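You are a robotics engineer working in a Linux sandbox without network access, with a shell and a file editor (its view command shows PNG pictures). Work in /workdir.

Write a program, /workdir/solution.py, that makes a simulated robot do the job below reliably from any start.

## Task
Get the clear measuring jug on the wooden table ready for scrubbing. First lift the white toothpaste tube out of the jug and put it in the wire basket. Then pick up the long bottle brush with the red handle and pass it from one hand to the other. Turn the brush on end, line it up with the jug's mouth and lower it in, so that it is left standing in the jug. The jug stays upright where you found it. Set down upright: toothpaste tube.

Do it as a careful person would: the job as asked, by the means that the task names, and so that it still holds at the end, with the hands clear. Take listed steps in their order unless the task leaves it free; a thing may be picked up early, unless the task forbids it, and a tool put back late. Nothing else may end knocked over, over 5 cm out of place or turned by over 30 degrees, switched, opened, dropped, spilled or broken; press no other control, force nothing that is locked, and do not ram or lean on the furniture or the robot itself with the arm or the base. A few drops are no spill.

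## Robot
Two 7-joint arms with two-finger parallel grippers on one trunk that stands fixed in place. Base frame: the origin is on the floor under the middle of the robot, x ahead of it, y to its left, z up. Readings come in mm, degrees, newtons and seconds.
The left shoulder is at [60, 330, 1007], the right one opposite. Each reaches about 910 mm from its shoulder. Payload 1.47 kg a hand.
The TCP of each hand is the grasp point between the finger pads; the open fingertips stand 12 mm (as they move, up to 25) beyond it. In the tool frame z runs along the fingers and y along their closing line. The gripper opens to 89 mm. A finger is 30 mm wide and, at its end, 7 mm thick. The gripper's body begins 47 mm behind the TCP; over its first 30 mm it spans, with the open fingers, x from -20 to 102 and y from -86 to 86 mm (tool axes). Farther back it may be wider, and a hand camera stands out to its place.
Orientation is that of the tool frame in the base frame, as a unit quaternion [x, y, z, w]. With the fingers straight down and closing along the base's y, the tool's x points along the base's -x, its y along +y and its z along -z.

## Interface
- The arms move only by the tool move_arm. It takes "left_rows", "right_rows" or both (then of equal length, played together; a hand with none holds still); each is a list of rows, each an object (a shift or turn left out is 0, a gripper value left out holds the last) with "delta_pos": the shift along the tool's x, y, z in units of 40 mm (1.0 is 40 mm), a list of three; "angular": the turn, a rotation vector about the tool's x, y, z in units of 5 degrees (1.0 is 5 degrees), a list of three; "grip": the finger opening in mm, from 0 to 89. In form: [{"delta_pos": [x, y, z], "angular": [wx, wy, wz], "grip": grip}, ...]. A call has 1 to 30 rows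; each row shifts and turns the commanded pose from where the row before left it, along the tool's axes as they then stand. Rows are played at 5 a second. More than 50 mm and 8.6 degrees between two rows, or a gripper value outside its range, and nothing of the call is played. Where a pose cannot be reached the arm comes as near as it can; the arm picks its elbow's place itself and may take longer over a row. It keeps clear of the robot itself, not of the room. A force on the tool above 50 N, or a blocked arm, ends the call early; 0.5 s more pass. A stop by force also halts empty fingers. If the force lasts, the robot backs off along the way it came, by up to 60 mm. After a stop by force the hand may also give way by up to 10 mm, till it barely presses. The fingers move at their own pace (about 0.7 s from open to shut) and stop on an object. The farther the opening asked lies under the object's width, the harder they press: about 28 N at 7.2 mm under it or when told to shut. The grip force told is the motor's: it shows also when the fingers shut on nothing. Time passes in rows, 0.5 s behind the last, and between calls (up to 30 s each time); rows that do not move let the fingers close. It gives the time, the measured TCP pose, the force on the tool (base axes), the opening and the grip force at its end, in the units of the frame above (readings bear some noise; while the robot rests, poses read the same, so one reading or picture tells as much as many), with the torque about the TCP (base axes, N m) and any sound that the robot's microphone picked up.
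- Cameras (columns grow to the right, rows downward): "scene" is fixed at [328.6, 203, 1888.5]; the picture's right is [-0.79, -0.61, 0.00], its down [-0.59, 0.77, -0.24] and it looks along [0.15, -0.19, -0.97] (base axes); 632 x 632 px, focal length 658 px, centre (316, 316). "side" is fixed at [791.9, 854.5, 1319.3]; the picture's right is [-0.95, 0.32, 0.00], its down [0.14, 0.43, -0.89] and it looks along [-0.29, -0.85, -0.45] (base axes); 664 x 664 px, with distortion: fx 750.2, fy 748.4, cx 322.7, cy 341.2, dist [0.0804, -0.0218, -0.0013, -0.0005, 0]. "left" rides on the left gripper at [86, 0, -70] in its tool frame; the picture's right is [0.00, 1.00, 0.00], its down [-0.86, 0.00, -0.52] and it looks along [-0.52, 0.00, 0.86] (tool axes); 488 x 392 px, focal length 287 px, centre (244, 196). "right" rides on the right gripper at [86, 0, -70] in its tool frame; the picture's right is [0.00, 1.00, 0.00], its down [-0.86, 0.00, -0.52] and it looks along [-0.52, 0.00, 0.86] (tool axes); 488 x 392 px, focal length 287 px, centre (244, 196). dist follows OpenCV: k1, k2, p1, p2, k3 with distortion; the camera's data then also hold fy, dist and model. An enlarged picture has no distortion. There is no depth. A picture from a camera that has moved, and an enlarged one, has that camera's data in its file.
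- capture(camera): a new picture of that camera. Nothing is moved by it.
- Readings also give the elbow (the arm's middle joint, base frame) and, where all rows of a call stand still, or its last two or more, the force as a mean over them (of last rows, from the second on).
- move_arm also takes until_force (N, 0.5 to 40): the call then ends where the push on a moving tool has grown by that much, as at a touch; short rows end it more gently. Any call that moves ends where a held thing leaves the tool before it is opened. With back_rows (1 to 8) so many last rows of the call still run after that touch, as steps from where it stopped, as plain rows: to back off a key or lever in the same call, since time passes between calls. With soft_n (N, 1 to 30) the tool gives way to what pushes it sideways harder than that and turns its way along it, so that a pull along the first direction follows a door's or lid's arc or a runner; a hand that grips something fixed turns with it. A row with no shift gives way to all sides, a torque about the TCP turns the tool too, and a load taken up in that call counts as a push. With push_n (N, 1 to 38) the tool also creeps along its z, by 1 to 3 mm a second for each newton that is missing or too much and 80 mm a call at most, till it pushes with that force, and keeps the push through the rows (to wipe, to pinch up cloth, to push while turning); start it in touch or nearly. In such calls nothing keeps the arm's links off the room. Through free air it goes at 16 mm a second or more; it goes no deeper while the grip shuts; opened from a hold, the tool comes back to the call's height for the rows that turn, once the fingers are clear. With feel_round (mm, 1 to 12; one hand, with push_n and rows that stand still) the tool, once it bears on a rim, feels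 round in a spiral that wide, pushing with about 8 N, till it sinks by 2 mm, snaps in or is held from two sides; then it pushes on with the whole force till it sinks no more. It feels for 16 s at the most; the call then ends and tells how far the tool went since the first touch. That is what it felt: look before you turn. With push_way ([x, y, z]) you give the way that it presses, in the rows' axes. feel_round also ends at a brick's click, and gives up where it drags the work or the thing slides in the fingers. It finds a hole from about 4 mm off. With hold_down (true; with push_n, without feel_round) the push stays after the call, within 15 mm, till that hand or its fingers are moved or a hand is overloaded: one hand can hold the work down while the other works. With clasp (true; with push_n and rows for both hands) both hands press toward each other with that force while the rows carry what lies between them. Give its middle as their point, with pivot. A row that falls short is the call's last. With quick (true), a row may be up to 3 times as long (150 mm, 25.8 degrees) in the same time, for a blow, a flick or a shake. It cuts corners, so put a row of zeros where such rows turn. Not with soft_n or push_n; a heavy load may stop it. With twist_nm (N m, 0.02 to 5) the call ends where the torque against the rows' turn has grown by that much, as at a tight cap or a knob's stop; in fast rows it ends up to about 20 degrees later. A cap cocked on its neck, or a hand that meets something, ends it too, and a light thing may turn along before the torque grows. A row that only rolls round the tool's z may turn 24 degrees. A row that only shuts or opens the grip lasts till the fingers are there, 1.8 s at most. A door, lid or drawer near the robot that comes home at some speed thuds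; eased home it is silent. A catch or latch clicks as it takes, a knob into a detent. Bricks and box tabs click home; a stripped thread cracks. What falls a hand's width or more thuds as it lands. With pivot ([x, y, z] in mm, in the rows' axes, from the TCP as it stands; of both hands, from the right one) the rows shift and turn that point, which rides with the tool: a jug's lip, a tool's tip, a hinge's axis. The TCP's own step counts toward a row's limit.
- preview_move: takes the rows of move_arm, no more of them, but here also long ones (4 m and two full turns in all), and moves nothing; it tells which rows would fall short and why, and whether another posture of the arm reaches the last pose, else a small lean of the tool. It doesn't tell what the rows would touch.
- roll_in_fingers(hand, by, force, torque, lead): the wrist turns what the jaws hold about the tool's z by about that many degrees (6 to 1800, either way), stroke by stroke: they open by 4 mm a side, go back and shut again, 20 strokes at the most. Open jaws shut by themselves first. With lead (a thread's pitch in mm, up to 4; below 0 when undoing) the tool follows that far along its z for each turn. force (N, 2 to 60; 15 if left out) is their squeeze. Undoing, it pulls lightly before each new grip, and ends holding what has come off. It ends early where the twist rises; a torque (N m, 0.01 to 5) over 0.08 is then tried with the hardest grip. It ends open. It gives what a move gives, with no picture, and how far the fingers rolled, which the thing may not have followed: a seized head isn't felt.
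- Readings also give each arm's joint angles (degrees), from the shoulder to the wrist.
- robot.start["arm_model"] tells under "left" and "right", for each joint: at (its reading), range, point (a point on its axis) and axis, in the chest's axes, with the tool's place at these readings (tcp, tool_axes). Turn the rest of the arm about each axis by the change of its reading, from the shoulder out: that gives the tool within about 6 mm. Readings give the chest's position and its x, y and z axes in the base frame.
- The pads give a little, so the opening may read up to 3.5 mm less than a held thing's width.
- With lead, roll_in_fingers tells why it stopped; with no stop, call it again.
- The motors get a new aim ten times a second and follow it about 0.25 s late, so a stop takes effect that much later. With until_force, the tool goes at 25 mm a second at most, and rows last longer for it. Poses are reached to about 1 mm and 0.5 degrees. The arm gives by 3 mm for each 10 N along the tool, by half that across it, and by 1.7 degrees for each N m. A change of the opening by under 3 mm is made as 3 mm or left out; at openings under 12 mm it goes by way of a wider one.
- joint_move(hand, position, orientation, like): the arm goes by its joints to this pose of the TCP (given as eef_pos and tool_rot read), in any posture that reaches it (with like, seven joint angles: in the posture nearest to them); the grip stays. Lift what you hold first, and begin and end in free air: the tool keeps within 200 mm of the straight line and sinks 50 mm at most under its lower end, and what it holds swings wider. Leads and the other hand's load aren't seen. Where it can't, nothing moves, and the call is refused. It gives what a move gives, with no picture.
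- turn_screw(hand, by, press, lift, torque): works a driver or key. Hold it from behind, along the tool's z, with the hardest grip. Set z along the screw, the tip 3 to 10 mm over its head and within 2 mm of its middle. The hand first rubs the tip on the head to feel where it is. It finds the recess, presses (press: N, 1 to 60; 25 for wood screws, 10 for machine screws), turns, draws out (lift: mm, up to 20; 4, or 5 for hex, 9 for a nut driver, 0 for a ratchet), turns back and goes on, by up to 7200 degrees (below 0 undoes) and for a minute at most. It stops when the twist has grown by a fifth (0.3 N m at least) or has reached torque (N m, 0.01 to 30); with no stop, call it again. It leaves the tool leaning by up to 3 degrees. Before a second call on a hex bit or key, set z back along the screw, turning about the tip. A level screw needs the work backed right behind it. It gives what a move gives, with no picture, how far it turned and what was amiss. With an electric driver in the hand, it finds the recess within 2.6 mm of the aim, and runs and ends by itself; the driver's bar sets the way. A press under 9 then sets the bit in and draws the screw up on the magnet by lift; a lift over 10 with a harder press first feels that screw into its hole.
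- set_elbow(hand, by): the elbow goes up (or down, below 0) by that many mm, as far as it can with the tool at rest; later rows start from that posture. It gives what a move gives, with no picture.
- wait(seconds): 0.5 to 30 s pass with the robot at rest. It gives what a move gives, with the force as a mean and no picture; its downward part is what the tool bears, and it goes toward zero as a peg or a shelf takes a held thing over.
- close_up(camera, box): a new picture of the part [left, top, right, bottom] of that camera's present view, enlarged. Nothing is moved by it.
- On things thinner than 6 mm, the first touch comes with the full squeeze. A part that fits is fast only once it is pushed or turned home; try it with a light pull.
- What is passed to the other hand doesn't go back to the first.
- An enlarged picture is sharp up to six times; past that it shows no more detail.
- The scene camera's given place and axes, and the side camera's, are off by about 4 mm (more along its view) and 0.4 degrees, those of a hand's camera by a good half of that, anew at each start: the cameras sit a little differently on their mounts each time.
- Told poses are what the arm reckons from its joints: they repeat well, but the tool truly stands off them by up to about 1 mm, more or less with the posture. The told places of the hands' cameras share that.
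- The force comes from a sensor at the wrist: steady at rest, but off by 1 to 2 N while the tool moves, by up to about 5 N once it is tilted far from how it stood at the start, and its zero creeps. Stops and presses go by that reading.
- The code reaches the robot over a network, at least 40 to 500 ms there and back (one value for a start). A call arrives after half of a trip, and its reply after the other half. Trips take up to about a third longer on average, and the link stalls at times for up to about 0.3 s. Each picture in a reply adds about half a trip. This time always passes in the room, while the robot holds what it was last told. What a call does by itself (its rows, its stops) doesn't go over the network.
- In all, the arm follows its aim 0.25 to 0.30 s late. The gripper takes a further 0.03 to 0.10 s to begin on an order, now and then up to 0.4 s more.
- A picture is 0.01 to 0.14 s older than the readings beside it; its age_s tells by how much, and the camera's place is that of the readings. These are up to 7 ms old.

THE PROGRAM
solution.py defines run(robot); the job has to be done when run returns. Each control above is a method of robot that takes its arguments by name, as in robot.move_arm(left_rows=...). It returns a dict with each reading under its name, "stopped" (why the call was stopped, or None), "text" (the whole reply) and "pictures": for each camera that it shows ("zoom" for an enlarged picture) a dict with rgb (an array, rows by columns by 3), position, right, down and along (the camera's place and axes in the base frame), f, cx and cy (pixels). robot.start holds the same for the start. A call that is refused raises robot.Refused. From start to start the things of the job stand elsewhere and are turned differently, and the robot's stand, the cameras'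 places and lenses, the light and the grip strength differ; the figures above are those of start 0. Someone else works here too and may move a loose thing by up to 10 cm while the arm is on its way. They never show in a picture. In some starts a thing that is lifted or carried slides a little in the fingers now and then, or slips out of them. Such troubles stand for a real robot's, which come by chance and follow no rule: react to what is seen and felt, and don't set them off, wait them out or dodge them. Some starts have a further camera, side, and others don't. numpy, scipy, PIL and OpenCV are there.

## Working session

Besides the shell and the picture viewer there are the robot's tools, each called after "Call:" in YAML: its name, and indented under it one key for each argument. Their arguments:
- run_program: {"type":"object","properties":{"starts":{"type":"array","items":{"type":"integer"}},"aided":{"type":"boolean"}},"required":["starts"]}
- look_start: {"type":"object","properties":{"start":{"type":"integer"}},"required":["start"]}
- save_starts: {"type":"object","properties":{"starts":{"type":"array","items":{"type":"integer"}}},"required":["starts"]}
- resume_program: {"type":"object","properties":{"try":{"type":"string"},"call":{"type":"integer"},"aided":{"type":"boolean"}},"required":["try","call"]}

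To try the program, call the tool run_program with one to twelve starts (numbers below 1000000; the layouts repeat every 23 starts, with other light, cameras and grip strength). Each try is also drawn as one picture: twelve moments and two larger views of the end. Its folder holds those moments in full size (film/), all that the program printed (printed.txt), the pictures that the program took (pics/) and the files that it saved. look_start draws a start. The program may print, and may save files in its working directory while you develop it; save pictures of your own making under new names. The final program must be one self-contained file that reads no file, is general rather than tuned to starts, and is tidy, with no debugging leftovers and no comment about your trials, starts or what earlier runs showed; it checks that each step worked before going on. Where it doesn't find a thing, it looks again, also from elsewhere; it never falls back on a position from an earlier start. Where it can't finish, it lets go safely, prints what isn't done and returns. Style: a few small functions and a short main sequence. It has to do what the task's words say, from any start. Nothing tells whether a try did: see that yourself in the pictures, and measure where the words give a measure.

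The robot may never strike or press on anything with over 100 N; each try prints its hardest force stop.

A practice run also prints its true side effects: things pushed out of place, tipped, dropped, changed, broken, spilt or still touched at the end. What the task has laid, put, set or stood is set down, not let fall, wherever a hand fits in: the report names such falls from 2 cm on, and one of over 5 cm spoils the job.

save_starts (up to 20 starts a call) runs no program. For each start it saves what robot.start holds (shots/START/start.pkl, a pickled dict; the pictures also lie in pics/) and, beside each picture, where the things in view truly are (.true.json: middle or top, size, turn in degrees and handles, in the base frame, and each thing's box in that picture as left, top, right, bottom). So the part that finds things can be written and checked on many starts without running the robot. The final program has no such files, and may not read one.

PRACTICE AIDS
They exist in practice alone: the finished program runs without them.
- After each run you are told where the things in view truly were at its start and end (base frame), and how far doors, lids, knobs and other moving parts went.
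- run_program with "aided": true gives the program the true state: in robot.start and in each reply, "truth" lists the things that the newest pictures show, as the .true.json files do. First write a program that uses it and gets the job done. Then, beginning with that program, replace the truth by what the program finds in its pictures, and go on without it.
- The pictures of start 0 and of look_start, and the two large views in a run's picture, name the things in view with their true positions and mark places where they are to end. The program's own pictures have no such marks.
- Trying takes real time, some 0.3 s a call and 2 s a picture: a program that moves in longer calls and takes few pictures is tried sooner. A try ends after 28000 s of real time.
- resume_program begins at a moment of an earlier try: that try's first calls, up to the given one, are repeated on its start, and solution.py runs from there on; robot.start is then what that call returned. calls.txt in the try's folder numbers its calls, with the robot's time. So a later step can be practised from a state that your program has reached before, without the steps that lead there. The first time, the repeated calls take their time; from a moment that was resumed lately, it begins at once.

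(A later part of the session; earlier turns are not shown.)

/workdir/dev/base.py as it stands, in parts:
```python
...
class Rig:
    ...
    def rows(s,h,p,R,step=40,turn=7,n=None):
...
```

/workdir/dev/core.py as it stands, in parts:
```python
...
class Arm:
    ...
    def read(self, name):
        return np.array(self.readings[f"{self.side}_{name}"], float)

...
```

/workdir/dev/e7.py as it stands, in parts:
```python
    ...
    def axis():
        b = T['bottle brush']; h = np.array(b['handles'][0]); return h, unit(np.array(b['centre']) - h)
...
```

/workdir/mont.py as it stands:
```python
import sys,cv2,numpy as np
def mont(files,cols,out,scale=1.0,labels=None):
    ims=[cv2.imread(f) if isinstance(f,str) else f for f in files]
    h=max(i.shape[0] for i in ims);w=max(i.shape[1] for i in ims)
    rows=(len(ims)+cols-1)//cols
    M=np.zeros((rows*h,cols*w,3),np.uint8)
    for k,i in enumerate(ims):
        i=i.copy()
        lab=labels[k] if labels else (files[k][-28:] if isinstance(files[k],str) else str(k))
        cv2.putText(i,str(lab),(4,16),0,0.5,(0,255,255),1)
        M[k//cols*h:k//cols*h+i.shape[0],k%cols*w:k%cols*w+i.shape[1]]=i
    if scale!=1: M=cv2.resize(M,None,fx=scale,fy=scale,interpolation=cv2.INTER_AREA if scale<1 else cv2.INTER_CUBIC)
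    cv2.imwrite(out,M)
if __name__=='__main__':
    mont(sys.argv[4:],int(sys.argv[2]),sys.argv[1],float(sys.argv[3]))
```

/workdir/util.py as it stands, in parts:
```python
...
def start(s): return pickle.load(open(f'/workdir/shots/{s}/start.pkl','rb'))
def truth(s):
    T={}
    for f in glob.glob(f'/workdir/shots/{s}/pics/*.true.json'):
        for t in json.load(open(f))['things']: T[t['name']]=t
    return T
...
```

View /workdir/v/a.png

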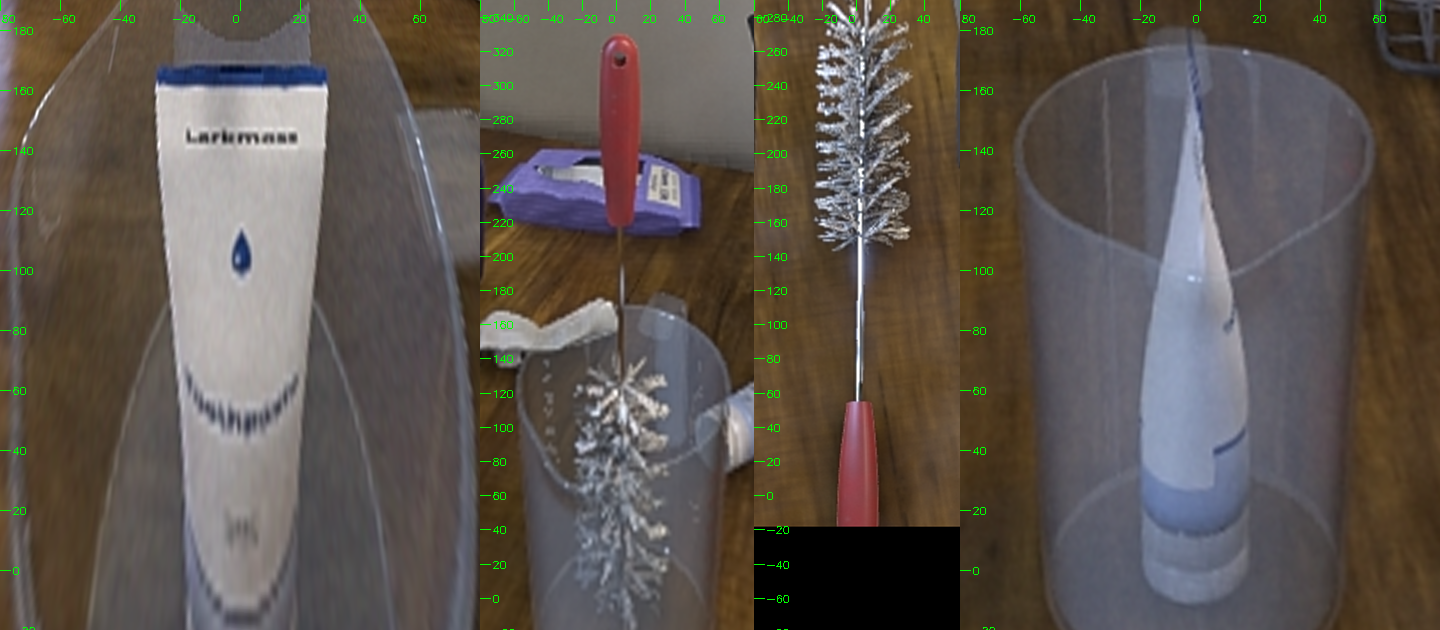

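```bash
cd /workdir
cat > dev/a_geom.py <<'E'
"""Put the toothpaste tube into the basket, then pass the brush over and stand it in the jug.

All lengths are in mm and all angles in degrees, in the robot's base frame.
"""
from collections import namedtuple
from itertools import product

import cv2
import numpy as np
from scipy.optimize import least_squares
from scipy.spatial.transform import Rotation

UP = np.array([0.0, 0.0, 1.0])
TABLE = 750.0

Pose = namedtuple("Pose", "p R")


class Trouble(Exception):
    """A step did not work."""


# ---------------------------------------------------------------- geometry

def unit(v):
    return v / np.linalg.norm(v, axis=-1, keepdims=True)


def heading(yaw):
    return np.array([np.cos(np.radians(yaw)), np.sin(np.radians(yaw)), 0.0])


def yaw_of(v):
    return np.degrees(np.arctan2(v[1], v[0]))


def at(p, z):
    return np.array([p[0], p[1], z], float)


def gap(a, b):
    """Distance seen from above."""
    return np.hypot(*(a - b)[:2])


def frame(z, x):
    """Axes with z as given and x as near to the given x as it can be."""
    z = unit(z)
    x = unit(x - (x @ z) * z)
    return np.column_stack([x, np.cross(z, x), z])


def aim(yaw, pitch):
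    """Tool axes pointing along yaw, pitch degrees below level, with the camera on top."""
    ahead, c, s = heading(yaw), np.cos(np.radians(pitch)), np.sin(np.radians(pitch))
    return frame(c * ahead - s * UP, s * ahead + c * UP)

E
cat > dev/c_see.py <<'E'

# ---------------------------------------------------------------- vision
# A thing is modelled as groups of marks. A mark is a point on the thing that should show more of one
# colour measure than one or two points beside it. A point is (x, y, z, across) in the thing's own axes,
# where "across" is a step at right angles to both the line of sight and the thing's round axis.

Marks = namedtuple("Marks", "measure contrast weight inner outers")
Shape = namedtuple("Shape", "name axis middle radius needed marks")


def points(x=0, y=0, z=0, across=0):
    return np.stack(np.broadcast_arrays(x, y, z, across, 1.0), -1).reshape(-1, 5).astype(np.float32)


def marks(measure, contrast, weight, place, inner, *outers):
    return Marks(measure, contrast, weight, place(inner), [place(d) for d in outers])


SIDES = np.array([[-1], [1]])


def tube_shape():
    """Origin under the cap, z up, the blue crimp along y."""
    flat, round_, along = np.linspace(95, 155, 5), np.linspace(15, 55, 3), np.linspace(-22, 22, 5)
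    edge = lambda d: points(y=SIDES * (17.5 + flat / 15.7 + d), z=flat)
    body = lambda d: points(z=round_, across=SIDES * (18.5 + d))
    top = lambda d: points(y=along, z=162.5 + d)
    return Shape("toothpaste tube", UP, 100 * UP, 110, 0.5, [
        marks("pale", 0.4, 1, edge, -2, 2), marks("pale", 0.4, 1.5, edge, -12, 8), marks("pale", 0.4, 1, body, -8, 6),
        marks("pale", 0.4, 1, top, -12, 12), marks("blue", 0.3, 2, top, 0, -9, 9)])


def jug_shape():
    """Origin in the middle of the foot, z up."""
    turn, height = np.radians(np.arange(0, 360, 12)), np.linspace(20, 130, 6)
    rim = lambda d: points((58.5 + d) * np.cos(turn), (58.5 + d) * np.sin(turn), 144)
    wall = lambda d: points(z=height, across=SIDES * (50 + height / 16 + d))
    return Shape("jug", UP, 90 * UP, 110, 0.4, [
        marks("pale", 0.1, 1.5, rim, 0, -4, 4), marks("blue", 0.2, 1, rim, -5, 5),
        marks("blue", 0.2, 0.5, wall, -2, 2), marks("blue", 0.2, 1, wall, -9, 9)])


def basket_shape():
    """Origin in the middle of the foot, z up, the long side along x."""
    long, short = np.linspace(-120, 120, 9), np.linspace(-80, 80, 7)
    rim = lambda d: np.vstack([points(long, SIDES * (107 + d), 147), points(SIDES * (147 + d), short, 147)])
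    return Shape("basket", UP, 90 * UP, 230, 0.4, [
        marks("wire", 0.1, 1, rim, 0, -8, 8), marks("mesh", 0.03, 1, rim, -22, 22)])


def brush_shape():
    """Origin in the middle of the handle, x toward the bristles."""
    grip, ends = np.linspace(-45, 50, 7), np.array([-1, 1])
    handle = lambda d: points(grip, across=SIDES * (np.interp(grip, [0, 30, 56], [11, 10, 7]) + d))
    end = lambda d: points(ends * (55.5 + d), across=3 * SIDES)
    stem = lambda d: points(np.linspace(65, 140, 6), across=d)
    head = lambda d: points(np.linspace(160, 260, 8), across=SIDES * (26 + d))
    return Shape("brush", heading(0), 100 * heading(0), 190, 0.5, [
        marks("red", 0.3, 1, handle, -2, 2), marks("red", 0.3, 2, handle, -7, 8),
        marks("red", 0.3, 0.5, end, -3, 3), marks("red", 0.3, 0.5, end, -14, 14),
        marks("pale", 0.3, 0.7, stem, 0, -6, 6), marks("soft", 0.3, 1.5, head, -17, 12)])


TUBE, JUG, BASKET, BRUSH = tube_shape(), jug_shape(), basket_shape(), brush_shape()


def measures(picture, pixel):
    """Log-colour images, whose differences depend on neither exposure nor colour cast. pixel: px per mm."""
    blur = lambda image, mm: cv2.GaussianBlur(image, (0, 0), max(0.6, mm * pixel))
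    r, g, b = cv2.split(np.log(blur(picture["rgb"].astype(np.float32), 0.5) + 10))
    size = 2 * int(5 * pixel) + 3
    wire = cv2.morphologyEx(2 * b - r, cv2.MORPH_TOPHAT, np.ones((size, size), np.uint8))
    return {"pale": b, "blue": b - r, "red": r - g + 0.4 * (b - g), "soft": blur(b, 4),
            "wire": blur(wire, 1.5), "mesh": blur(np.minimum(wire, 0.5), 9)}


def lens(picture):
    """Matrix that takes an offset from the camera to pixel coordinates."""
    K = np.array([[picture["f"], 0, picture["cx"] - 0.5], [0, picture["f"], picture["cy"] - 0.5], [0, 0, 1]])
    return K @ np.array([picture["right"], picture["down"], picture["along"]])


def agreement(shape, picture, images, p, R):
    """How well the picture bears out each of many poses: about 0 for chance, 1 at best."""
    sight = p - picture["position"]
    across = unit(np.cross(R @ shape.axis, sight))
    view = (lens(picture) @ np.dstack([R, across, sight])).astype(np.float32)

    def sample(measure, places):
        u, v, depth = (view[:, i] @ places.T for i in range(3))
        depth = np.maximum(depth, 1)
        return cv2.remap(images[measure], u / depth, v / depth, cv2.INTER_LINEAR, borderValue=np.nan)

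    total = 0
    for group in shape.marks:
        excess = sample(group.measure, group.inner) - np.max([sample(group.measure, o) for o in group.outers], 0)
        evidence = np.nan_to_num(np.tanh(excess / group.contrast))
        total += group.weight * np.maximum(evidence, -0.25 if len(group.outers) == 2 else -1).mean(1)
    return total / sum(group.weight for group in shape.marks)


def fit(shape, pictures, guess, span, count):
    """Best pose and its agreement within span (x, y, z, yaw, pitch, roll) of guess, in guess's own axes."""
    middle = guess.p + guess.R @ shape.middle
    images = [measures(pic, pic["f"] / np.linalg.norm(middle - pic["position"])) for pic in pictures]
    span, random = np.array(span, float), np.random.default_rng(0)

    def poses(trials):
        return guess.p + trials[:, :3] @ guess.R.T, guess.R @ Rotation.from_euler("ZYX", trials[:, 3:], True).as_matrix()

    def rate(trials):
        parts = [poses(part) for part in np.array_split(trials, len(trials) // 5000 + 1)]
        return np.concatenate([np.mean([agreement(shape, *seen, *part) for seen in zip(pictures, images)], 0)
                               for part in parts])

    trials = random.uniform(-span, span, (count, 6))
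    scores = rate(trials)
    for keep, spread in zip((150, 90, 50, 25, 12, 6, 3, 2, 1), (12, 9, 6, 4, 3, 2, 1.5, 1, 0.5)):
        parents = trials[np.argsort(-scores)[:keep]]
        steps = random.normal(size=(keep, 3000 // (keep + 8), 6)) * np.minimum(spread, span / 2)
        steps[:, 0] = 0
        steps *= random.uniform(0.1, 1, steps.shape)
        children = np.clip(parents[:, None] + steps, -span, span)
        rated = rate(children.reshape(-1, 6)).reshape(keep, -1)
        trials, scores = children[np.arange(keep), rated.argmax(1)], rated.max(1)
    p, R = poses(trials)
    return Pose(p[0], R[0]), scores[0]
E
cat > tv.py <<'E'
import sys,time,pickle
exec(open('dev/a_geom.py').read()+open('dev/c_see.py').read())
import util
np.set_printoptions(precision=1,suppress=True,linewidth=200)
def arr(c): return {k:np.array(v) if isinstance(v,list) else v for k,v in c.items()}
def truepose(name,T):
    Rz=lambda a: frame(UP,heading(a))
    if name=='tube': t=T['toothpaste tube']; return Pose(at(t['centre'],t['centre'][2]-82.5),Rz(t['yaw']+90))
    if name=='jug': t=T['measuring jug']; return Pose(at(np.array(t['centre'])-15*heading(t['yaw']),750),np.eye(3))
    if name=='basket': t=T.get('wire basket') or T['basket']; return Pose(at(t.get('centre') or t['top'],750),Rz(t['yaw']))
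    b=T['bottle brush'];h=np.array(b['handles'][0]);d=unit(np.array(b['centre'])-h);return Pose(h,Rz(yaw_of(d)))
S={'tube':(TUBE,Pose(np.array([680,50,754.]),np.eye(3)),(280,450,0,90,0,0),30000),
   'jug':(JUG,Pose(np.array([680,50,750.]),np.eye(3)),(280,450,0,0,0,0),20000),
   'basket':(BASKET,Pose(np.array([620,-200,750.]),np.eye(3)),(250,400,0,90,0,0),30000),
   'brush':(BRUSH,Pose(np.array([620,200,764.]),np.eye(3)),(300,500,0,180,6,0),50000)}
if __name__=='__main__':
  name=sys.argv[1];cams=sys.argv[2].split(',')
  for n in range(int(sys.argv[3]),int(sys.argv[4])):
    st=util.start(n);T=util.truth(n);out=[]
    try: tp=truepose(name,T)
    except KeyError: print(n,'no truth');continue
    for c in cams:
        pic=arr(st['pictures'][c]);sh,g,sp,cnt=S[name];t=time.time()
        po,sc=fit(sh,[pic],g,sp,cnt);t=time.time()-t
        _,s2=fit(sh,[pic],tp,(15,15,0,8,6*(name=='brush'),0),500)
        per=360 if name=='brush' else 180
        out.append('%s %.2f (true %.2f) err %4.0f %4.0f'%(c,sc,s2,gap(po.p,tp.p),(yaw_of(po.R[:,0])-yaw_of(tp.R[:,0])+per/2)%per-per/2))
    print(n,' | '.join(out),'%.1fs'%t)
E
export OMP_NUM_THREADS=1; (python3 tv.py brush scene,left 0 16 > /tmp/a.txt; python3 tv.py tube scene,left,right 0 16 >> /tmp/a.txt) & (python3 tv.py basket scene,right 0 16 > /tmp/b.txt;  python3 tv.py jug scene,left,right 0 16 >> /tmp/b.txt); wait; cat /tmp/a.txt /tmp/b.txt
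```

```text
0 scene 0.94 (true 0.94) err    7   -1 | left 0.70 (true 0.70) err    1   -9 0.2s
1 scene 0.86 (true 0.86) err    8   -1 | left 0.51 (true 0.51) err    5   -2 0.2s
2 scene 0.95 (true 0.95) err    7   -1 | left 0.91 (true 0.91) err    2   -6 0.1s
3 scene 0.91 (true 0.91) err    6    1 | left 0.83 (true 0.84) err    9    2 0.2s
4 scene 0.92 (true 0.92) err    5    0 | left 0.77 (true 0.77) err    2    0 0.1s
5 scene 0.85 (true 0.85) err   17   -2 | left 0.74 (true 0.74) err    6    0 0.2s
6 scene 0.65 (true 0.65) err   13   -5 | left 0.91 (true 0.91) err    3   -0 0.2s
7 scene 0.88 (true 0.85) err   17    1 | left 0.82 (true 0.83) err   11    3 0.2s
8 scene 0.90 (true 0.90) err   13    1 | left 0.86 (true 0.86) err    7    3 0.2s
9 scene 0.93 (true 0.93) err   15    0 | left 0.86 (true 0.86) err    5   -9 0.2s
10 scene 0.89 (true 0.89) err    9    1 | left 0.86 (true 0.86) err    5    3 0.2s
11 scene 0.94 (true 0.94) err    9    1 | left 0.76 (true 0.76) err    6   -3 0.2s
12 scene 0.88 (true 0.88) err   16    3 | left 0.87 (true 0.87) err    8    3 0.2s
13 scene 0.90 (true 0.90) err    4   -0 | left 0.60 (true 0.60) err    8   -2 0.2s
14 scene 0.92 (true 0.92) err    9   -1 | left 0.90 (true 0.90) err    2    0 0.2s
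15 scene 0.93 (true 0.93) err    6    2 | left 0.86 (true 0.86) err    2    1 0.2s
0 scene 0.90 (true 0.89) err    8    0 | left 0.92 (true 0.92) err    4   -0 | right 0.58 (true 0.13) err  352   -4 0.1s
1 scene 0.66 (true 0.66) err    9   -0 | left 0.94 (true 0.94) err    2   -2 | right 0.89 (true 0.89) err    9    0 0.1s
2 scene 0.91 (true 0.91) err    8    1 | left 0.88 (true 0.88) err    0   -2 | right 0.60 (true 0.17) err  515  -77 0.1s
3 scene 0.71 (true 0.71) err    4    0 | left 0.92 (true 0.91) err    5   -2 | right 0.63 (true 0.54) err  246    8 0.1s
4 scene 0.78 (true 0.78) err    4    1 | left 0.92 (true 0.92) err    1   -2 | right 0.58 (true 0.40) err   29  -83 0.1s
5 scene 0.85 (true 0.85) err   16    1 | left 0.91 (true 0.91) err    9   -2 | right 0.58 (true 0.03) err  372  -28 0.1s
6 scene 0.77 (true 0.77) err    9    1 | left 0.88 (true 0.88) err    3   -0 | right 0.52 (true 0.09) err  402   14 0.1s
7 scene 0.87 (true 0.87) err   18    1 | left 0.89 (true 0.89) err    5    0 | right 0.55 (true 0.13) err  291   -2 0.1s
8 scene 0.86 (true 0.86) err   14   -1 | left 0.95 (true 0.95) err    4   -2 | right 0.91 (true 0.91) err    1    2 0.1s
9 scene 0.92 (true 0.92) err   17    0 | left 0.92 (true 0.92) err    4   -3 | right 0.56 (true 0.15) err  340  -17 0.1s
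10 scene 0.85 (true 0.85) err    9    0 | left 0.88 (true 0.88) err    5   -0 | right 0.85 (true 0.85) err    1   -0 0.1s
11 scene 0.86 (true 0.86) err    7   -0 | left 0.91 (true 0.91) err    3   -1 | right 0.85 (true 0.85) err    2    3 0.1s
12 scene 0.65 (true 0.65) err   14    2 | left 0.94 (true 0.94) err    3   -1 | right 0.48 (true 0.05) err  540   90 0.1s
13 scene 0.78 (true 0.78) err    5   -0 | left 0.89 (true 0.90) err    9   -1 | right 0.64 (true 0.46) err  358  -37 0.1s
14 scene 0.94 (true 0.94) err   10    1 | left 0.94 (true 0.94) err    1   -0 | right 0.53 (true 0.46) err   19  -52 0.1s
15 scene 0.90 (true 0.90) err    4    0 | left 0.90 (true 0.90) err    5   -4 | right 0.89 (true 0.89) err    6    2 0.1s
0 scene 0.60 (true 0.57) err  106    3 | right 0.64 (true 0.61) err   44  -90 0.1s
1 scene 1.00 (true 1.00) err    5    1 | right 0.57 (true 0.55) err   97   65 0.1s
2 scene 0.82 (true 0.82) err    8    0 | right 0.95 (true 0.95) err    4   -1 0.1s
3 scene 0.73 (true 0.73) err    4    1 | right 0.79 (true 0.68) err   35    1 0.1s
4 scene 0.95 (true 0.95) err    5    1 | right 0.58 (true 0.45) err   90   27 0.1s
5 scene 0.98 (true 0.98) err   10   -0 | right 0.72 (true 0.73) err    2    1 0.1s
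6 scene 0.92 (true 0.92) err   10    0 | right 0.51 (true 0.25) err  208  -10 0.1s
7 scene 0.87 (true 0.87) err   17   -0 | right 0.76 (true 0.75) err   41    1 0.1s
8 scene 0.68 (true 0.68) err   12    0 | right 0.62 (true 0.69) err   33  -83 0.1s
9 scene 0.74 (true 0.74) err   15    1 | right 0.61 (true 0.48) err   81  -24 0.1s
10 scene 0.85 (true 0.85) err    6   -0 | right 0.81 (true 0.82) err    3   -0 0.1s
11 scene 0.84 (true 0.84) err    4   -1 | right 0.44 (true 0.27) err  114  -90 0.1s
12 scene 1.00 (true 1.00) err   10    0 | right 0.63 (true 0.48) err   57    3 0.1s
13 scene 0.99 (true 0.99) err    8   -1 | right 0.71 (true 0.74) err   44   -0 0.1s
14 scene 0.68 (true 0.69) err    7   -0 | right 0.64 (true 0.39) err  132  -83 0.1s
15 scene 0.85 (true 0.85) err    5   -2 | right 0.77 (true 0.78) err    4   -0 0.1s
0 scene 0.39 (true 0.42) err  286    0 | left 0.44 (true 0.45) err    2    0 | right 0.36 (true 0.27) err  383    0 0.1s
1 scene 0.56 (true 0.58) err    7    0 | left 0.39 (true 0.33) err  139    0 | right 0.35 (true 0.36) err    9    0 0.1s
2 scene 0.42 (true 0.33) err  286    0 | left 0.47 (true 0.48) err    1    0 | right 0.38 (true 0.19) err  305    0 0.1s
3 scene 0.55 (true 0.56) err    4    0 | left 0.45 (true 0.47) err    6    0 | right 0.40 (true 0.22) err  370    0 0.1s
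4 scene 0.37 (true 0.36) err  324    0 | left 0.42 (true 0.42) err    0    0 | right 0.30 (true 0.24) err  377    0 0.1s
5 scene 0.37 (true 0.24) err  394    0 | left 0.35 (true 0.36) err    5    0 | right 0.39 (true 0.19) err  526    0 0.1s
6 scene 0.41 (true 0.44) err    9    0 | left 0.38 (true 0.39) err    3    0 | right 0.34 (true 0.27) err  496    0 0.1s
7 scene 0.39 (true 0.36) err   62    0 | left 0.36 (true 0.38) err    6    0 | right 0.40 (true 0.24) err  405    0 0.1s
8 scene 0.56 (true 0.58) err   14    0 | left 0.47 (true 0.50) err    4    0 | right 0.40 (true 0.26) err  334    0 0.1s
9 scene 0.41 (true 0.38) err  514    0 | left 0.41 (true 0.45) err    4    0 | right 0.39 (true 0.26) err  339    0 0.1s
10 scene 0.39 (true 0.40) err    9    0 | left 0.39 (true 0.42) err    6    0 | right 0.40 (true 0.26) err  352    0 0.1s
11 scene 0.42 (true 0.36) err  403    0 | left 0.44 (true 0.48) err    5    0 | right 0.38 (true 0.28) err  429    0 0.1s
12 scene 0.55 (true 0.57) err   12    0 | left 0.49 (true 0.52) err    4    0 | right 0.43 (true 0.21) err  426    0 0.1s
13 scene 0.43 (true 0.46) err    6    0 | left 0.40 (true 0.41) err    8    0 | right 0.39 (true 0.26) err  351    0 0.1s
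14 scene 0.48 (true 0.48) err    9    0 | left 0.47 (true 0.52) err    2    0 | right 0.35 (true 0.23) err  211    0 0.1s
15 scene 0.36 (true 0.38) err   23    0 | left 0.42 (true 0.44) err    5    0 | right 0.37 (true 0.33) err  291    0 0.1s
```

```bash
cd /workdir && cat > dev/b_arm.py <<'E'

# ---------------------------------------------------------------- arms

Load = namedtuple("Load", "name least rest")  # least: opening under which it is gone; rest: where to put it back


class Arm:
    def __init__(self, robot, side, readings):
        self.robot, self.side, self.readings, self.load = robot, side, readings, None
        model, chest = robot.start["arm_model"][side], np.array(robot.start["chest position"])
        self.home, self.limits = np.array(model["at"]), np.array(model["range"])
        self.points, self.axes = np.array(model["point"]) + chest, unit(np.array(model["axis"]))
        self.tool = Pose(np.array(model["tcp"]) + chest, frame(*np.array(model["tool_axes"])[[2, 0]]))
        self.shoulder = self.points[0]

    def read(self, name):
        return np.array(self.readings[f"{self.side}_{name}"], float)

    def pose(self):
        return Pose(self.read("eef_pos"), Rotation.from_quat(self.read("tool_rot")).as_matrix())

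    def bearing(self, p):
        return yaw_of(p - self.shoulder)

    def forward(self, q):
        """Tool pose at joint angles q, and how far the elbow then stands out to the right of the shoulder."""
        R, t, joints = np.eye(3), np.zeros(3), []
        steps = Rotation.from_rotvec(self.axes * np.radians(q - self.home)[:, None]).as_matrix()
        for point, axis, step in zip(self.points, self.axes, steps):
            joints.append((R @ point + t, R @ axis))
            R, t = R @ step, R @ (point - step @ point) + t
        elbow, hinge = joints[3]
        return Pose(R @ self.tool.p + t, R @ self.tool.R), (self.shoulder - elbow)[1] + 90 * abs(hinge[1]) + 50

    def posture(self, p, R):
        """Joint angles for a pose, the elbow up and away from the wall on the right; None if out of reach."""
        near = self.read("joint angles")
        low, high = self.limits[:, 0] + 8, self.limits[:, 1] - 8
        low[3:6], high[4] = (35, -115, -75), 115

        def misfit(q):
            tool, width = self.forward(q)
            tilt = Rotation.from_matrix(tool.R @ R.T).as_rotvec()
            wide = max(0.0, width - 120) if self.side == "right" else 0.0
            return np.r_[tool.p - p, 250 * tilt, 0.1 * wide, 0.03 * q[2], 0.01 * q[4], 0.01 * (q - near)]

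        swing = -np.sign(self.shoulder[1]) * self.bearing(p - 200 * R[:, 2])
        seeds = [near] + [[swing, 0, 0, 100, 0, 50, roll] for roll in (-120, 0, 120)]
        best = min((least_squares(misfit, np.clip(seed, low, high), bounds=(low, high), max_nfev=40, ftol=1e-4)
                    for seed in seeds), key=lambda result: result.cost)
        return best.x if np.linalg.norm(best.fun[:6]) < 2 else None

    def call(self, control, **args):
        self.readings.update(getattr(self.robot, control)(**args))
        if self.load and ("left the tool" in self.readings["text"] or self.read("opening") < self.load.least):
            name, self.load = self.load.name, None
            raise Trouble(f"the {name} slipped out of the {self.side} hand")
        return self.readings["stopped"]

    def swing(self, p, R):
        """Move through free air, by the joints if the arm finds a way and else in a line."""
        q = self.posture(p, R)
        if q is None:
            raise Trouble(f"the {self.side} hand cannot reach {np.round(p)}")
        try:
            stopped = self.call("joint_move", hand=self.side, position=p.tolist(), like=q.tolist(),
                                orientation=Rotation.from_matrix(R).as_quat().tolist())
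        except self.robot.Refused:
            return self.go(p, R)
        if stopped:
            raise Trouble(stopped)

    def line(self, p, R=None, step=25.0, **guards):
        """Move in a line, step mm to a row; tells why it was stopped, if it was."""
        start = self.pose()
        spin = np.zeros(3) if R is None else Rotation.from_matrix(start.R.T @ R).as_rotvec()
        n = int(max(np.linalg.norm(p - start.p) / step, np.degrees(np.linalg.norm(spin)) / 6)) + 1
        shift = start.R.T @ (p - start.p) / n
        rows = [{"delta_pos": (Rotation.from_rotvec(-spin * i / n).apply(shift) / 40).tolist(),
                 "angular": (np.degrees(spin) / n / 5).tolist()} for i in range(n)]
        for i in range(0, n, 30):
            stopped = self.call("move_arm", **{f"{self.side}_rows": rows[i:i + 30]}, **guards)
            if stopped:
                return stopped

    def go(self, p, R=None, step=25.0, **guards):
        """A line that has to arrive."""
        stopped = self.line(p, R, step, **guards)
        if stopped or np.linalg.norm(self.pose().p - p) > 12:
            raise Trouble(stopped or f"the {self.side} hand fell short of {np.round(p)}")

    def grip(self, width):
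        self.call("move_arm", **{f"{self.side}_rows": [{"grip": float(width)}]})
        return float(self.read("opening"))

    def take(self, name, width, least, most):
        """Close the fingers to width; the thing must stop them between least and most."""
        if not least < self.grip(width) < most:
            raise Trouble(f"the {self.side} hand did not get hold of the {name}")
        self.load = Load(name, least, self.pose())

    def release(self, width):
        self.load = None
        self.grip(width)

    def weight(self):
        self.call("wait", seconds=0.5)
        return -self.read("ft_force")[2]

    def set_down(self, lowest):
        """Lower the load till something bears it; tells whether that happened above the height lowest."""
        hanging = self.weight()
        for _ in range(4):
            touched = self.line(at(self.pose().p, lowest), step=4, until_force=2)
            if not touched or self.weight() < hanging - 0.5:
                break
        return bool(touched)

E
python3 - <<'E'
s=open('dev/c_see.py').read()
a=s.index('def fit(')
s=s[:a]+'''def fit(shape, pictures, guess, span, axes):
    """Best pose and its agreement, within span (three shifts, three turns) of guess along and about axes."""
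    middle = guess.p + guess.R @ shape.middle
    images = [measures(pic, pic["f"] / np.linalg.norm(middle - pic["position"])) for pic in pictures]
    span, random = np.array(span, float), np.random.default_rng(0)

    def poses(trials):
        turns = Rotation.from_euler("xyz", trials[:, 3:], degrees=True).as_matrix()
        return guess.p + trials[:, :3] @ axes.T, axes @ turns @ (axes.T @ guess.R)

    def rate(trials):
        parts = [poses(part) for part in np.array_split(trials, len(trials) // 5000 + 1)]
        return np.concatenate([np.mean([agreement(shape, *seen, *part) for seen in zip(pictures, images)], 0)
                               for part in parts])

    trials = random.uniform(-span, span, (int(np.clip(np.prod(1 + span / 3), 2000, 80000)), 6))
    scores = rate(trials)
    for keep, spread in zip((150, 90, 50, 25, 12, 6, 3, 2, 1), (12, 9, 6, 4, 3, 2, 1.5, 1, 0.5)):
        parents = trials[np.argsort(-scores)[:keep]]
        steps = random.normal(size=(keep, 3000 // (keep + 8), 6)) * np.minimum(spread, span / 2)
        steps *= random.uniform(0.1, 1, steps.shape)
        steps[:, 0] = 0
        children = np.clip(parents[:, None] + steps, -span, span)
        rated = rate(children.reshape(-1, 6)).reshape(keep, -1)
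        trials, scores = children[np.arange(keep), rated.argmax(1)], rated.max(1)
    p, R = poses(trials)
    return Pose(p[0], R[0]), scores[0]


def enlarged(robot, camera, picture, centre, radius):
    """A close-up of a ball round centre, or the picture as it is where that would gain little."""
    u, v, depth = lens(picture) @ (centre - picture["position"])
    height, width = picture["rgb"].shape[:2]
    half = max(radius * picture["f"] / max(depth, 1), 50)
    if depth < 1 or not (0 < u / depth < width and 0 < v / depth < height) or 2.4 * half > height:
        return picture
    left, top = np.clip(u / depth - half, 0, width - 2 * half), np.clip(v / depth - half, 0, height - 2 * half)
    box = [int(edge) for edge in (left, top, left + 2 * half, top + 2 * half)]
    return robot.close_up(camera=camera, box=box)["pictures"]["zoom"]


def spot(robot, shape, cameras, guess, span, axes=np.eye(3)):
    """The pose of a thing in new pictures of these cameras, or None where it is not clearly seen."""
    pictures = [robot.capture(camera=camera)["pictures"][camera] for camera in cameras]
    rough, _ = fit(shape, pictures, guess, span, axes)
    middle = rough.p + rough.R @ shape.middle
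    pictures = [enlarged(robot, *view, middle, shape.radius) for view in zip(cameras, pictures)]
    pose, score = fit(shape, pictures, rough, np.minimum(span, 10), axes)
    return pose if score >= shape.needed else None

'''
open('dev/c_see.py','w').write(s)
E
cat > dev/d_job.py <<'E'

# ---------------------------------------------------------------- looking for things

TUBE_LENGTH, TUBE_HOLD, BRUSH_TIP, STEM_HOLD, HANDLE_HOLD = 165, 150, 275, 85, -10
FLOOR, RIM = TABLE + 4, TABLE + 150

# How each thing rests on the table, and how far it may be turned about the vertical.
RESTING = {TUBE.name: (FLOOR, np.eye(3), 90), JUG.name: (TABLE, np.eye(3), 0), BASKET.name: (TABLE, np.eye(3), 90),
           BRUSH.name: (TABLE + 12, Rotation.from_euler("y", -4.5, degrees=True).as_matrix(), 180)}

VIEWS = {side: [Pose(np.array(p, float), aim(yaw, pitch)) for p, yaw, pitch in views] for side, views in {
    "left": [((430, 330, 1200), 0, 60), ((520, 170, 1170), -15, 55), ((600, 420, 1120), -55, 35),
             ((430, 520, 1150), 0, 55), ((420, 220, 1080), -20, 30)],
    "right": [((520, -250, 1250), 5, 62), ((480, -20, 1100), 10, 35), ((430, -130, 1100), -30, 40),
              ((620, -170, 1200), 30, 50)]}.items()}


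class Cell:
    """The robot, and where things were last seen."""

    def __init__(self, robot):
        readings = dict(robot.start)
        self.robot, self.left, self.right = robot, Arm(robot, "left", readings), Arm(robot, "right", readings)
        self.seen, self.passed = {}, False

    def look(self, shape, cameras, near=None):
        """Look for a thing at rest, near a place or on the whole table, with one camera after the other."""
        height, R, turned = RESTING[shape.name]
        centre, reach = ((650, 50), (330, 600)) if near is None else (near, (130, 130))
        for camera in cameras:
            pose = spot(self.robot, shape, [camera], Pose(at(centre, height), R), (*reach, 0, 0, 0, turned))
            if pose:
                self.seen[shape.name] = pose
                return pose

    def find(self, shape, arm):
        """Look for a thing from one viewpoint after the other."""
        for view in VIEWS[arm.side]:
            if np.linalg.norm(arm.pose().p - view.p) > 5:
                arm.swing(*view)
            pose = self.look(shape, (arm.side, "scene"))
            if pose:
                return pose
        raise Trouble(f"the {shape.name} was not found")

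    def reach_for(self, arm, shape, pose, plan, stand_offs):
        """Close in on a thing, seeing it anew at each stand-off, till the fingers are round it."""
        for _ in range(3):
            grip, opening = plan(self, arm, pose)
            for move, (back, above) in zip((arm.swing, arm.go), stand_offs):
                move(grip.p - back * grip.R[:, 2] + above * UP, grip.R)
                if abs(arm.read("opening") - opening) > 3:
                    arm.grip(opening)
                pose = self.look(shape, [arm.side], pose.p) or self.look(shape, ["scene"], pose.p)
                if not pose:
                    raise Trouble(f"the {shape.name} is no longer where it was")
                aimed, (grip, _) = grip, plan(self, arm, pose)
                if gap(aimed.p, grip.p) > back / 5 + 5 or np.trace(aimed.R.T @ grip.R) < 2.9:
                    break
            else:
                arm.go(*grip, step=5, until_force=5)
                return pose
            rise(arm)
        raise Trouble(f"the {shape.name} does not stay in one place")

    def clearance(self, places):
        """Distance of each place from the jug and the basket."""
        jug, basket = self.seen[JUG.name], self.seen[BASKET.name]
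        beside = np.minimum(np.hypot(*(places - jug.p).T[:2]) - 62,
                            np.max(np.abs((places - basket.p) @ basket.R)[:, :2] - (150, 110), 1))
        return np.maximum(beside, places[:, 2] - RIM)


def rise(arm):
    """Lift a low hand straight up till it is above everything on the table."""
    p = arm.pose().p
    if p[2] < RIM + 90:
        arm.line(at(p, RIM + 100))


def carried(arm, held):
    """Base-frame pose of a thing whose pose in the tool frame is held."""
    tool = arm.pose()
    return Pose(tool.p + tool.R @ held.p, tool.R @ held.R)


def in_tool(arm, pose):
    tool = arm.pose()
    return Pose(tool.R.T @ (pose.p - tool.p), tool.R.T @ pose.R)


# ---------------------------------------------------------------- the tube

def tube_grip(cell, arm, tube):
    """Across the crimp's width if the hand can come from a flat side, else across its thickness."""
    yaw = (yaw_of(tube.R[:, 0]) + 15) % 180 - 15
    yaw, opening = (yaw, 72) if yaw < 75 else (yaw - 90, 40)
    return Pose(tube.p + TUBE_HOLD * UP, aim(max(yaw, -5), 35)), opening


def lift_tube(cell, tube):
    arm = cell.right
    tube = cell.reach_for(arm, TUBE, tube, tube_grip, ((110, 25), (35, 20)))
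    arm.take(TUBE.name, *((50, 52.5, 60) if arm.read("opening") > 60 else (6, 8.5, 20)))
    held, yaw = in_tool(arm, tube), arm.bearing(tube.p)
    arm.go(at(tube.p - 18 * heading(yaw), RIM + TUBE_HOLD + 42), aim(0.7 * yaw, 35), step=20)
    hanging = spot(cell.robot, TUBE, [arm.side], carried(arm, held), (4, 4, 45, 4, 4, 12))
    if not hanging or carried(arm, held).p[2] - hanging.p[2] > 17:
        raise Trouble("the tube has slid down in the fingers")


def set_tube_in_basket(cell):
    arm = cell.right
    for _ in range(3):
        aimed = cell.seen[BASKET.name].p
        place = aimed + 25 * heading(45)
        R = aim(arm.bearing(place), 35)
        arm.swing(at(place, RIM + TUBE_HOLD + 42), R)
        basket = cell.look(BASKET, (arm.side, "scene", "left"), aimed)
        if basket and gap(basket.p, aimed) < 25:
            break
    else:
        raise Trouble("the basket was not seen under the hand")
    arm.go(at(place, FLOOR + TUBE_HOLD + 45))
    if not arm.set_down(FLOOR + TUBE_HOLD - 15):
        raise Trouble("the tube did not touch the basket's floor")
    arm.release(arm.read("opening") + 20)
    rise(arm)
    arm.swing(at(place - 90 * heading(arm.bearing(place)), RIM + 150), R)
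    return cell.look(TUBE, (arm.side, "scene"), place)


def in_basket(cell, tube):
    basket = cell.seen[BASKET.name]
    return np.all(np.abs((tube.p - basket.p) @ basket.R)[:2] < (135, 95))


def move_tube(cell):
    cell.left.swing(*VIEWS["left"][0])
    cell.find(BASKET, cell.right)
    tube = cell.look(TUBE, ["left"]) or cell.find(TUBE, cell.right)
    if not in_basket(cell, tube):
        lift_tube(cell, tube)
        tube = set_tube_in_basket(cell)
        if not (tube and in_basket(cell, tube)):
            raise Trouble("the tube was not seen standing in the basket")


# ---------------------------------------------------------------- the brush

# The hand as balls in the tool frame: x, y, z, radius.
HAND = np.array([(0, 22, 0, 16), (0, -22, 0, 16), (0, 42, -45, 20), (0, -42, -45, 20), (0, 25, -95, 38),
                 (0, -25, -95, 38), (0, 0, -150, 48), (0, 0, -210, 60), (86, 0, -75, 25)], float)

MEETING, MEETING_WAY = np.array([560.0, 165.0, 1020.0]), heading(110)


def brush_grip(cell, arm, brush):
    """The reachable grip on the stem that keeps best clear of the jug and the basket with the least lean."""
    way = unit(at(brush.R[:, 0], 0))
    stem, across, options = brush.p + STEM_HOLD * brush.R[:, 0], np.cross(UP, way), []
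    for side, along, sideways in product((-1, 1), (0, 0.3, -0.3), (0, 0.3, -0.3)):
        R = frame(along * way + sideways * across - UP, side * way)
        lowest = np.abs(R[2]) @ (15, 22, 24)
        p = stem + (TABLE + 3 + lowest - stem[2]) / R[2, 2] * R[:, 2]
        balls = np.vstack([p + (HAND[:, :3] - (0, 0, back)) @ R.T for back in (0, 50)])
        room = np.min(cell.clearance(balls) - np.tile(HAND[:, 3], 2))
        camera_at_handle = side < 0
        if (camera_at_handle and along >= 0) if arm is cell.right else not (camera_at_handle and along > 0):
            cost = 30 * (abs(along) + abs(sideways)) + 2 * R[0, 0] * -1 - min(room, 45)
            options.append((cost, Pose(p, R)))
    for _, grip in sorted(options, key=lambda option: option[0]):
        if all(arm.posture(grip.p - back * grip.R[:, 2], grip.R) is not None for back in (0, 200)):
            return grip, 34
    raise Trouble(f"the {arm.side} hand cannot reach the brush")


def lift_brush(cell, arm, brush):
    """Pick the brush up by its stem; gives its pose in the tool frame."""
    brush = cell.reach_for(arm, BRUSH, brush, brush_grip, ((190, 0), (50, 0)))
    arm.take(BRUSH.name, 0, 1.5, 8)
    held, tool = in_tool(arm, brush), arm.pose()
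    arm.go(tool.p - 210 * tool.R[:, 2])
    return held


def measure_brush(cell, arm, held):
    """Where the brush really is in the fingers of arm, as both hand cameras see it."""
    brush = spot(cell.robot, BRUSH, ["left", "right"], carried(arm, held), (30, 6, 45, 0, 30, 8), arm.pose().R)
    if not brush:
        raise Trouble(f"the brush was not seen in the {arm.side} hand")
    return brush


def receiving(handle, way, back):
    """Pose of the right hand, back mm short of taking a handle that points along way."""
    R = frame(np.cross(way, UP) + 0.27 * way - 0.2 * UP, -way)
    return Pose(handle + HANDLE_HOLD * way - back * R[:, 2], R)


def pass_brush(cell, held):
    """Give the brush from the left hand to the right; gives its pose in the right tool frame."""
    left, right = cell.left, cell.right
    down = unit(0.36 * np.cross(UP, MEETING_WAY) - UP)
    way = held.R[:, 0]
    R = frame(down, MEETING_WAY) @ frame(UP - (UP @ way) * way, way).T
    left.swing(MEETING - R @ (held.p + STEM_HOLD * way), R)
    right.swing(*receiving(MEETING - STEM_HOLD * MEETING_WAY, MEETING_WAY, 110))
    brush = measure_brush(cell, left, held)
    right.go(*receiving(brush.p, brush.R[:, 0], 50))
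    right.go(*receiving(brush.p, brush.R[:, 0], 2), step=12)
    right.take(BRUSH.name, 0, 12, 28)
    held = in_tool(right, brush)
    left.release(45)
    cell.passed = True
    left.line(left.pose().p - 60 * R[:, 2], step=20)
    return held


def fetch_brush(cell):
    """Get the brush into the right hand by way of the left; gives its pose in the right tool frame."""
    cell.right.swing(*receiving(MEETING + (-90, -310, 90), MEETING_WAY, 0))
    cell.right.grip(55)
    cell.find(JUG, cell.left)
    brush = cell.find(BRUSH, cell.left)
    return pass_brush(cell, lift_brush(cell, cell.left, brush))


def upended(arm, held, jug, height):
    """Tool pose that holds the brush on end over the jug, its tip at height."""
    ahead = heading(arm.bearing(jug.p))
    R = frame(-UP, ahead) @ frame(held.R[:, 0], UP).T
    return Pose(at(jug.p, height) - R @ (held.p + BRUSH_TIP * held.R[:, 0]), R)


def stand_brush(cell, held):
    left, right = cell.left, cell.right
    left.swing(np.array([430.0, 470.0, 1200.0]), aim(-20, 50))
    free = upended(right, held, Pose(np.array([680.0, 0.0, 0.0]), None), RIM + 45)
    right.swing(free.p, right.pose().R)
    right.swing(*free)
    jug = cell.seen[JUG.name]
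    right.swing(*upended(right, held, jug, RIM + 35))
    yaw = right.bearing(jug.p)
    left.grip(89)
    left.swing(at(jug.p + 290 * heading(yaw + 80), RIM + 240), aim(yaw - 100, -5))
    for _ in range(4):
        jug = cell.look(JUG, ["left", "scene"], jug.p)
        if not jug:
            raise Trouble("the jug was not seen under the brush")
        brush = measure_brush(cell, right, held)
        held = in_tool(right, brush)
        if max(gap(brush.p + s * brush.R[:, 0], jug.p) for s in (150, BRUSH_TIP)) < 5:
            break
        right.go(*upended(right, held, jug, RIM + 25), step=15)
    bottom = upended(right, held, jug, FLOOR).p[2]
    if not right.set_down(bottom - 15) or right.pose().p[2] > bottom + 40:
        raise Trouble("the brush did not reach the jug's floor")
    standing = carried(right, held)
    right.release(70)
    tool = right.pose()
    right.line(tool.p - 110 * tool.R[:, 2], step=10)
    brush = spot(cell.robot, BRUSH, ["left", "right"], standing, (110, 110, 25, 25, 25, 0))
    if not brush or gap(brush.p + BRUSH_TIP * brush.R[:, 0], jug.p) > 45:
        raise Trouble("the brush was not seen standing in the jug")


def move_brush(cell):
    stand_brush(cell, fetch_brush(cell))


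# ---------------------------------------------------------------- the job

def let_go(cell):
    """Put back whatever is held and bring both hands up."""
    for arm in (cell.right, cell.left):
        if arm.load:
            rest = arm.load.rest
            arm.swing(at(rest.p, arm.pose().p[2] - 15), rest.R)
            arm.go(rest.p + 50 * UP)
            arm.set_down(rest.p[2] - 5)
        arm.release(max(arm.read("opening") + 20, 40) if arm.read("opening") < 65 else arm.read("opening"))
        rise(arm)


def attempt(cell, step, tries=5):
    for _ in range(tries):
        try:
            step(cell)
            return True
        except (Trouble, cell.robot.Refused) as trouble:
            print(f"{step.__name__}: {trouble}")
            let_go(cell)
    return False


def run(robot):
    cell = Cell(robot)
    if not attempt(cell, move_tube):
        print("Not done: the tube is not standing in the basket, and the brush is not in the jug.")
    elif not attempt(cell, move_brush):
        print("Not done: the brush is not standing in the jug.")
    else:
        print("Done.")
E
cat > dev/z_dev.py <<'E'


# ================================================================ DEV HOOKS
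import pickle, sys, time, traceback
np.set_printoptions(precision=1, suppress=True, linewidth=250)
LOG = open('log.txt', 'w')
def log(*a): print(*a, file=LOG, flush=True)
TRUTH, RECORDS, FRESH, SHOTS, CELL = {}, [], set(), [], []
class Spy:
    def __init__(s, robot): s.r = robot; s.start = robot.start; s.Refused = robot.Refused; s.note(robot.start); s.t = 0
    def note(s, r):
        for t in r.get('truth') or []: TRUTH[t['name']] = t; FRESH.add(t['name'])
    def __getattr__(s, name):
        def f(**a):
            try: r = getattr(s.r, name)(**a)
            except s.Refused as e:
                print('REFUSED', name, a.get('hand'), np.array(a.get('position', 0)), e); log('REFUSED', name, a, e); raise
            s.t = r.get('time_s', s.t)
            if name in ('capture', 'close_up'):
                s.note(r); SHOTS.append((name, a['camera'], list(r['pictures'].values())[0]))
            return r
        return f
_call = Arm.call
def call(self, control, **args):
    try: return _call(self, control, **args)
    finally:
        r = self.readings
        log(control, self.side, 't', r['time_s'], self.read('eef_pos'), 'F', self.read('ft_force'), 'op', self.read('opening'), self.read('finger_force'), 'q', self.read('joint angles').round().astype(int), 'out %.0f' % self.forward(self.read('joint angles'))[1], (r['stopped'] or '')[:90],
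            [l[:140] for l in r.get('text', '').split('\n') if ': [' not in l and not l.startswith(('time_s', 'left_', 'right_', 'stopped'))] or '')
Arm.call = call
def true_pose(shape):
    Rz = lambda a: frame(UP, heading(a))
    if shape is TUBE: t = TRUTH['toothpaste tube']; return Pose(at(t['centre'], t['centre'][2] - 82.5), Rz(t['yaw'] + 90)), t['tilt'], 'toothpaste tube'
    if shape is JUG: t = TRUTH['measuring jug']; return Pose(at(np.array(t['centre']) - 15 * heading(t['yaw']), 750), np.eye(3)), t['tilt'], 'measuring jug'
    if shape is BASKET: t = TRUTH['basket']; return Pose(at(t['top'], 750), Rz(t['yaw'])), 0, 'basket'
    b = TRUTH['bottle brush']; h = np.array(b['handles'][0]); d = unit(np.array(b['centre']) - h)
    if h[2] < 775: d = at(unit(at(d, 0)), 0.079)
    return Pose(h, frame(np.cross(d, [0.3, 0.9, 0.3]), d) if abs(d[2]) > 0.9 else frame(UP - d[2] * unit(d), d)), 0, 'bottle brush'
_spot, _fit, SCORES = spot, fit, []
def fit(*a):
    r = _fit(*a); SCORES.append(r); return r
def spot(robot, shape, cameras, guess, span, axes=np.eye(3)):
    SHOTS.clear(); SCORES.clear(); FRESH.clear()
    pose = _spot(robot, shape, cameras, guess, span, axes)
    est, score = SCORES[-1]
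    msg = 'SPOT %s %s t %.0f rough %.2f fine %.2f %s p %s x %s' % (shape.name, '+'.join(cameras), robot.t, SCORES[0][1], score, 'ok' if pose else 'NONE', est.p, est.R[:, 0] * 100)
    true = None
    try: true, tilt, key = true_pose(shape)
    except KeyError: pass
    if true:
        err = est.p - true.p; c = est.R[:, 0] @ true.R[:, 0]
        ang = np.degrees(np.arccos(np.clip(c if shape is BRUSH else abs(c), -1, 1)))
        msg += ' err %s %.0fdeg%s' % (err, ang, '' if key in FRESH else ' (stale)')
        wrong = np.linalg.norm(err) > (25 if 'scene' in cameras or shape is BASKET else 12) or ang > 15
        if pose and wrong: print('WRONG', msg)
        if HELP and key in FRESH and (wrong or not pose) and tilt < 8:
            msg += ' HELPED'; pose = true
            if shape is not BRUSH and not wrong: pose = est
    log(msg)
    RECORDS.append(dict(shape=shape.name, cameras=list(cameras), guess=tuple(guess), span=span, axes=axes, est=tuple(est), score=score, t=robot.t,
                        true=true and tuple(true), fresh=bool(true) and key in FRESH, truth=dict(TRUTH),
                        shots=[(n, c, {k: (cv2.imencode('.png', v)[1] if k == 'rgb' else v) for k, v in p.items()}) for n, c, p in SHOTS]))
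    return pose
HELP = False
_run = run
def run(robot):
    try: _run(Spy(robot))
    except Exception: print('CRASH', traceback.format_exc()[-700:])
    pickle.dump(RECORDS, open('records.pkl', 'wb'))
E
cat > build.sh <<'E'
#!/bin/bash
# build.sh [dev|help|final]
cd /workdir
cat dev/a_geom.py dev/b_arm.py dev/c_see.py dev/d_job.py > solution.py
[ "$1" != final ] && cat dev/z_dev.py >> solution.py
[ "$1" = help ] && echo "HELP = True" >> solution.py
python3 -c "import solution" 
E
chmod +x build.sh; ./build.sh help
```

```text
(no output)
```

Call:
run_program:
  starts: [5]
  aided: true

```text
start 5: the program ran to its end; ended at 132 s after 96 calls; force stops 0; side effects: none; picture: runs/016_start5/film.png
truly, at the start (base frame, mm): toothpaste tube middle [780.0, 96.0, 836.0], turned -90.0 degrees; basket top [595.0, -286.0, 755.0], turned 64.0 degrees; bottle brush middle [608.0, 226.0, 782.0], turned 174.0 degrees; measuring jug middle [780.0, 81.0, 822.0], turned -90.0 degrees; wire basket middle [595.0, -286.0, 825.0], turned 64.0 degrees
truly, at the end (base frame, mm): toothpaste tube middle [616.0, -267.0, 837.0], turned -83.0 degrees; basket top [595.0, -286.0, 755.0], turned 64.0 degrees; bottle brush middle [784.0, 95.0, 916.0], turned -61.0 degrees; measuring jug middle [780.0, 81.0, 822.0], turned -90.0 degrees; navy bottle lid middle [1063.0, -1.0, 922.0], turned to -0.0 degrees (shut 0.0, open 150.0); navy bottle lid middle [1045.0, -130.0, 922.0], turned to -0.0 degrees (shut 0.0, open 150.0); wire basket middle [595.0, -286.0, 825.0], turned 64.0 degrees; cream bottle lid middle [1068.0, 138.0, 882.0], turned to -0.0 degrees (shut 0.0, open 150.0); yellow bottle lid middle [1044.0, 291.0, 907.0], turned to -0.0 degrees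 (shut 0.0, open 150.0); navy bottle middle [1063.0, -1.0, 834.0], turned -98.0 degrees; wet wipe middle [928.0, -186.0, 759.0], its own corners [[940.0, -167.0, 756.0], [975.0, -145.0, 753.0], [880.0, -233.0, 772.0], [888.0, -245.0, 750.0]], 27% lying open
truly, parts that move: navy bottle lid turns from 0 (shut) to 150 (open) degrees: -0 at the start, -0 to -0 on the way, -0 at the end; cream bottle lid turns from 0 (shut) to 150 (open) degrees: -0 at the start, -0 to -0 on the way, -0 at the end; yellow bottle lid turns from 0 (shut) to 150 (open) degrees: -0 at the start, -0 to -0 on the way, -0 at the end; navy bottle lid turns from 0 (shut) to 150 (open) degrees: -0 at the start, -0 to -0 on the way, -0 at the end; navy bottle lid turns from 0 (shut) to 150 (open) degrees: -0 at the start, -0 to -0 on the way, -0 at the end
WRONG SPOT toothpaste tube left t 7 rough 0.52 fine 0.55 ok p [538.9 244.3 754. ] x [ 89.5 -44.6   0. ] err [-241.1  148.3    0.5] 27deg
WRONG SPOT toothpaste tube right t 23 rough 0.58 fine 0.58 ok p [764.2  91.2 969.8] x [86.2 50.7  0. ] err [-1.8  4.2 27.3] 9deg
REFUSED joint_move right [ 677.7   -0.9 1231.6] it found no way there; nothing moved
Done.
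```

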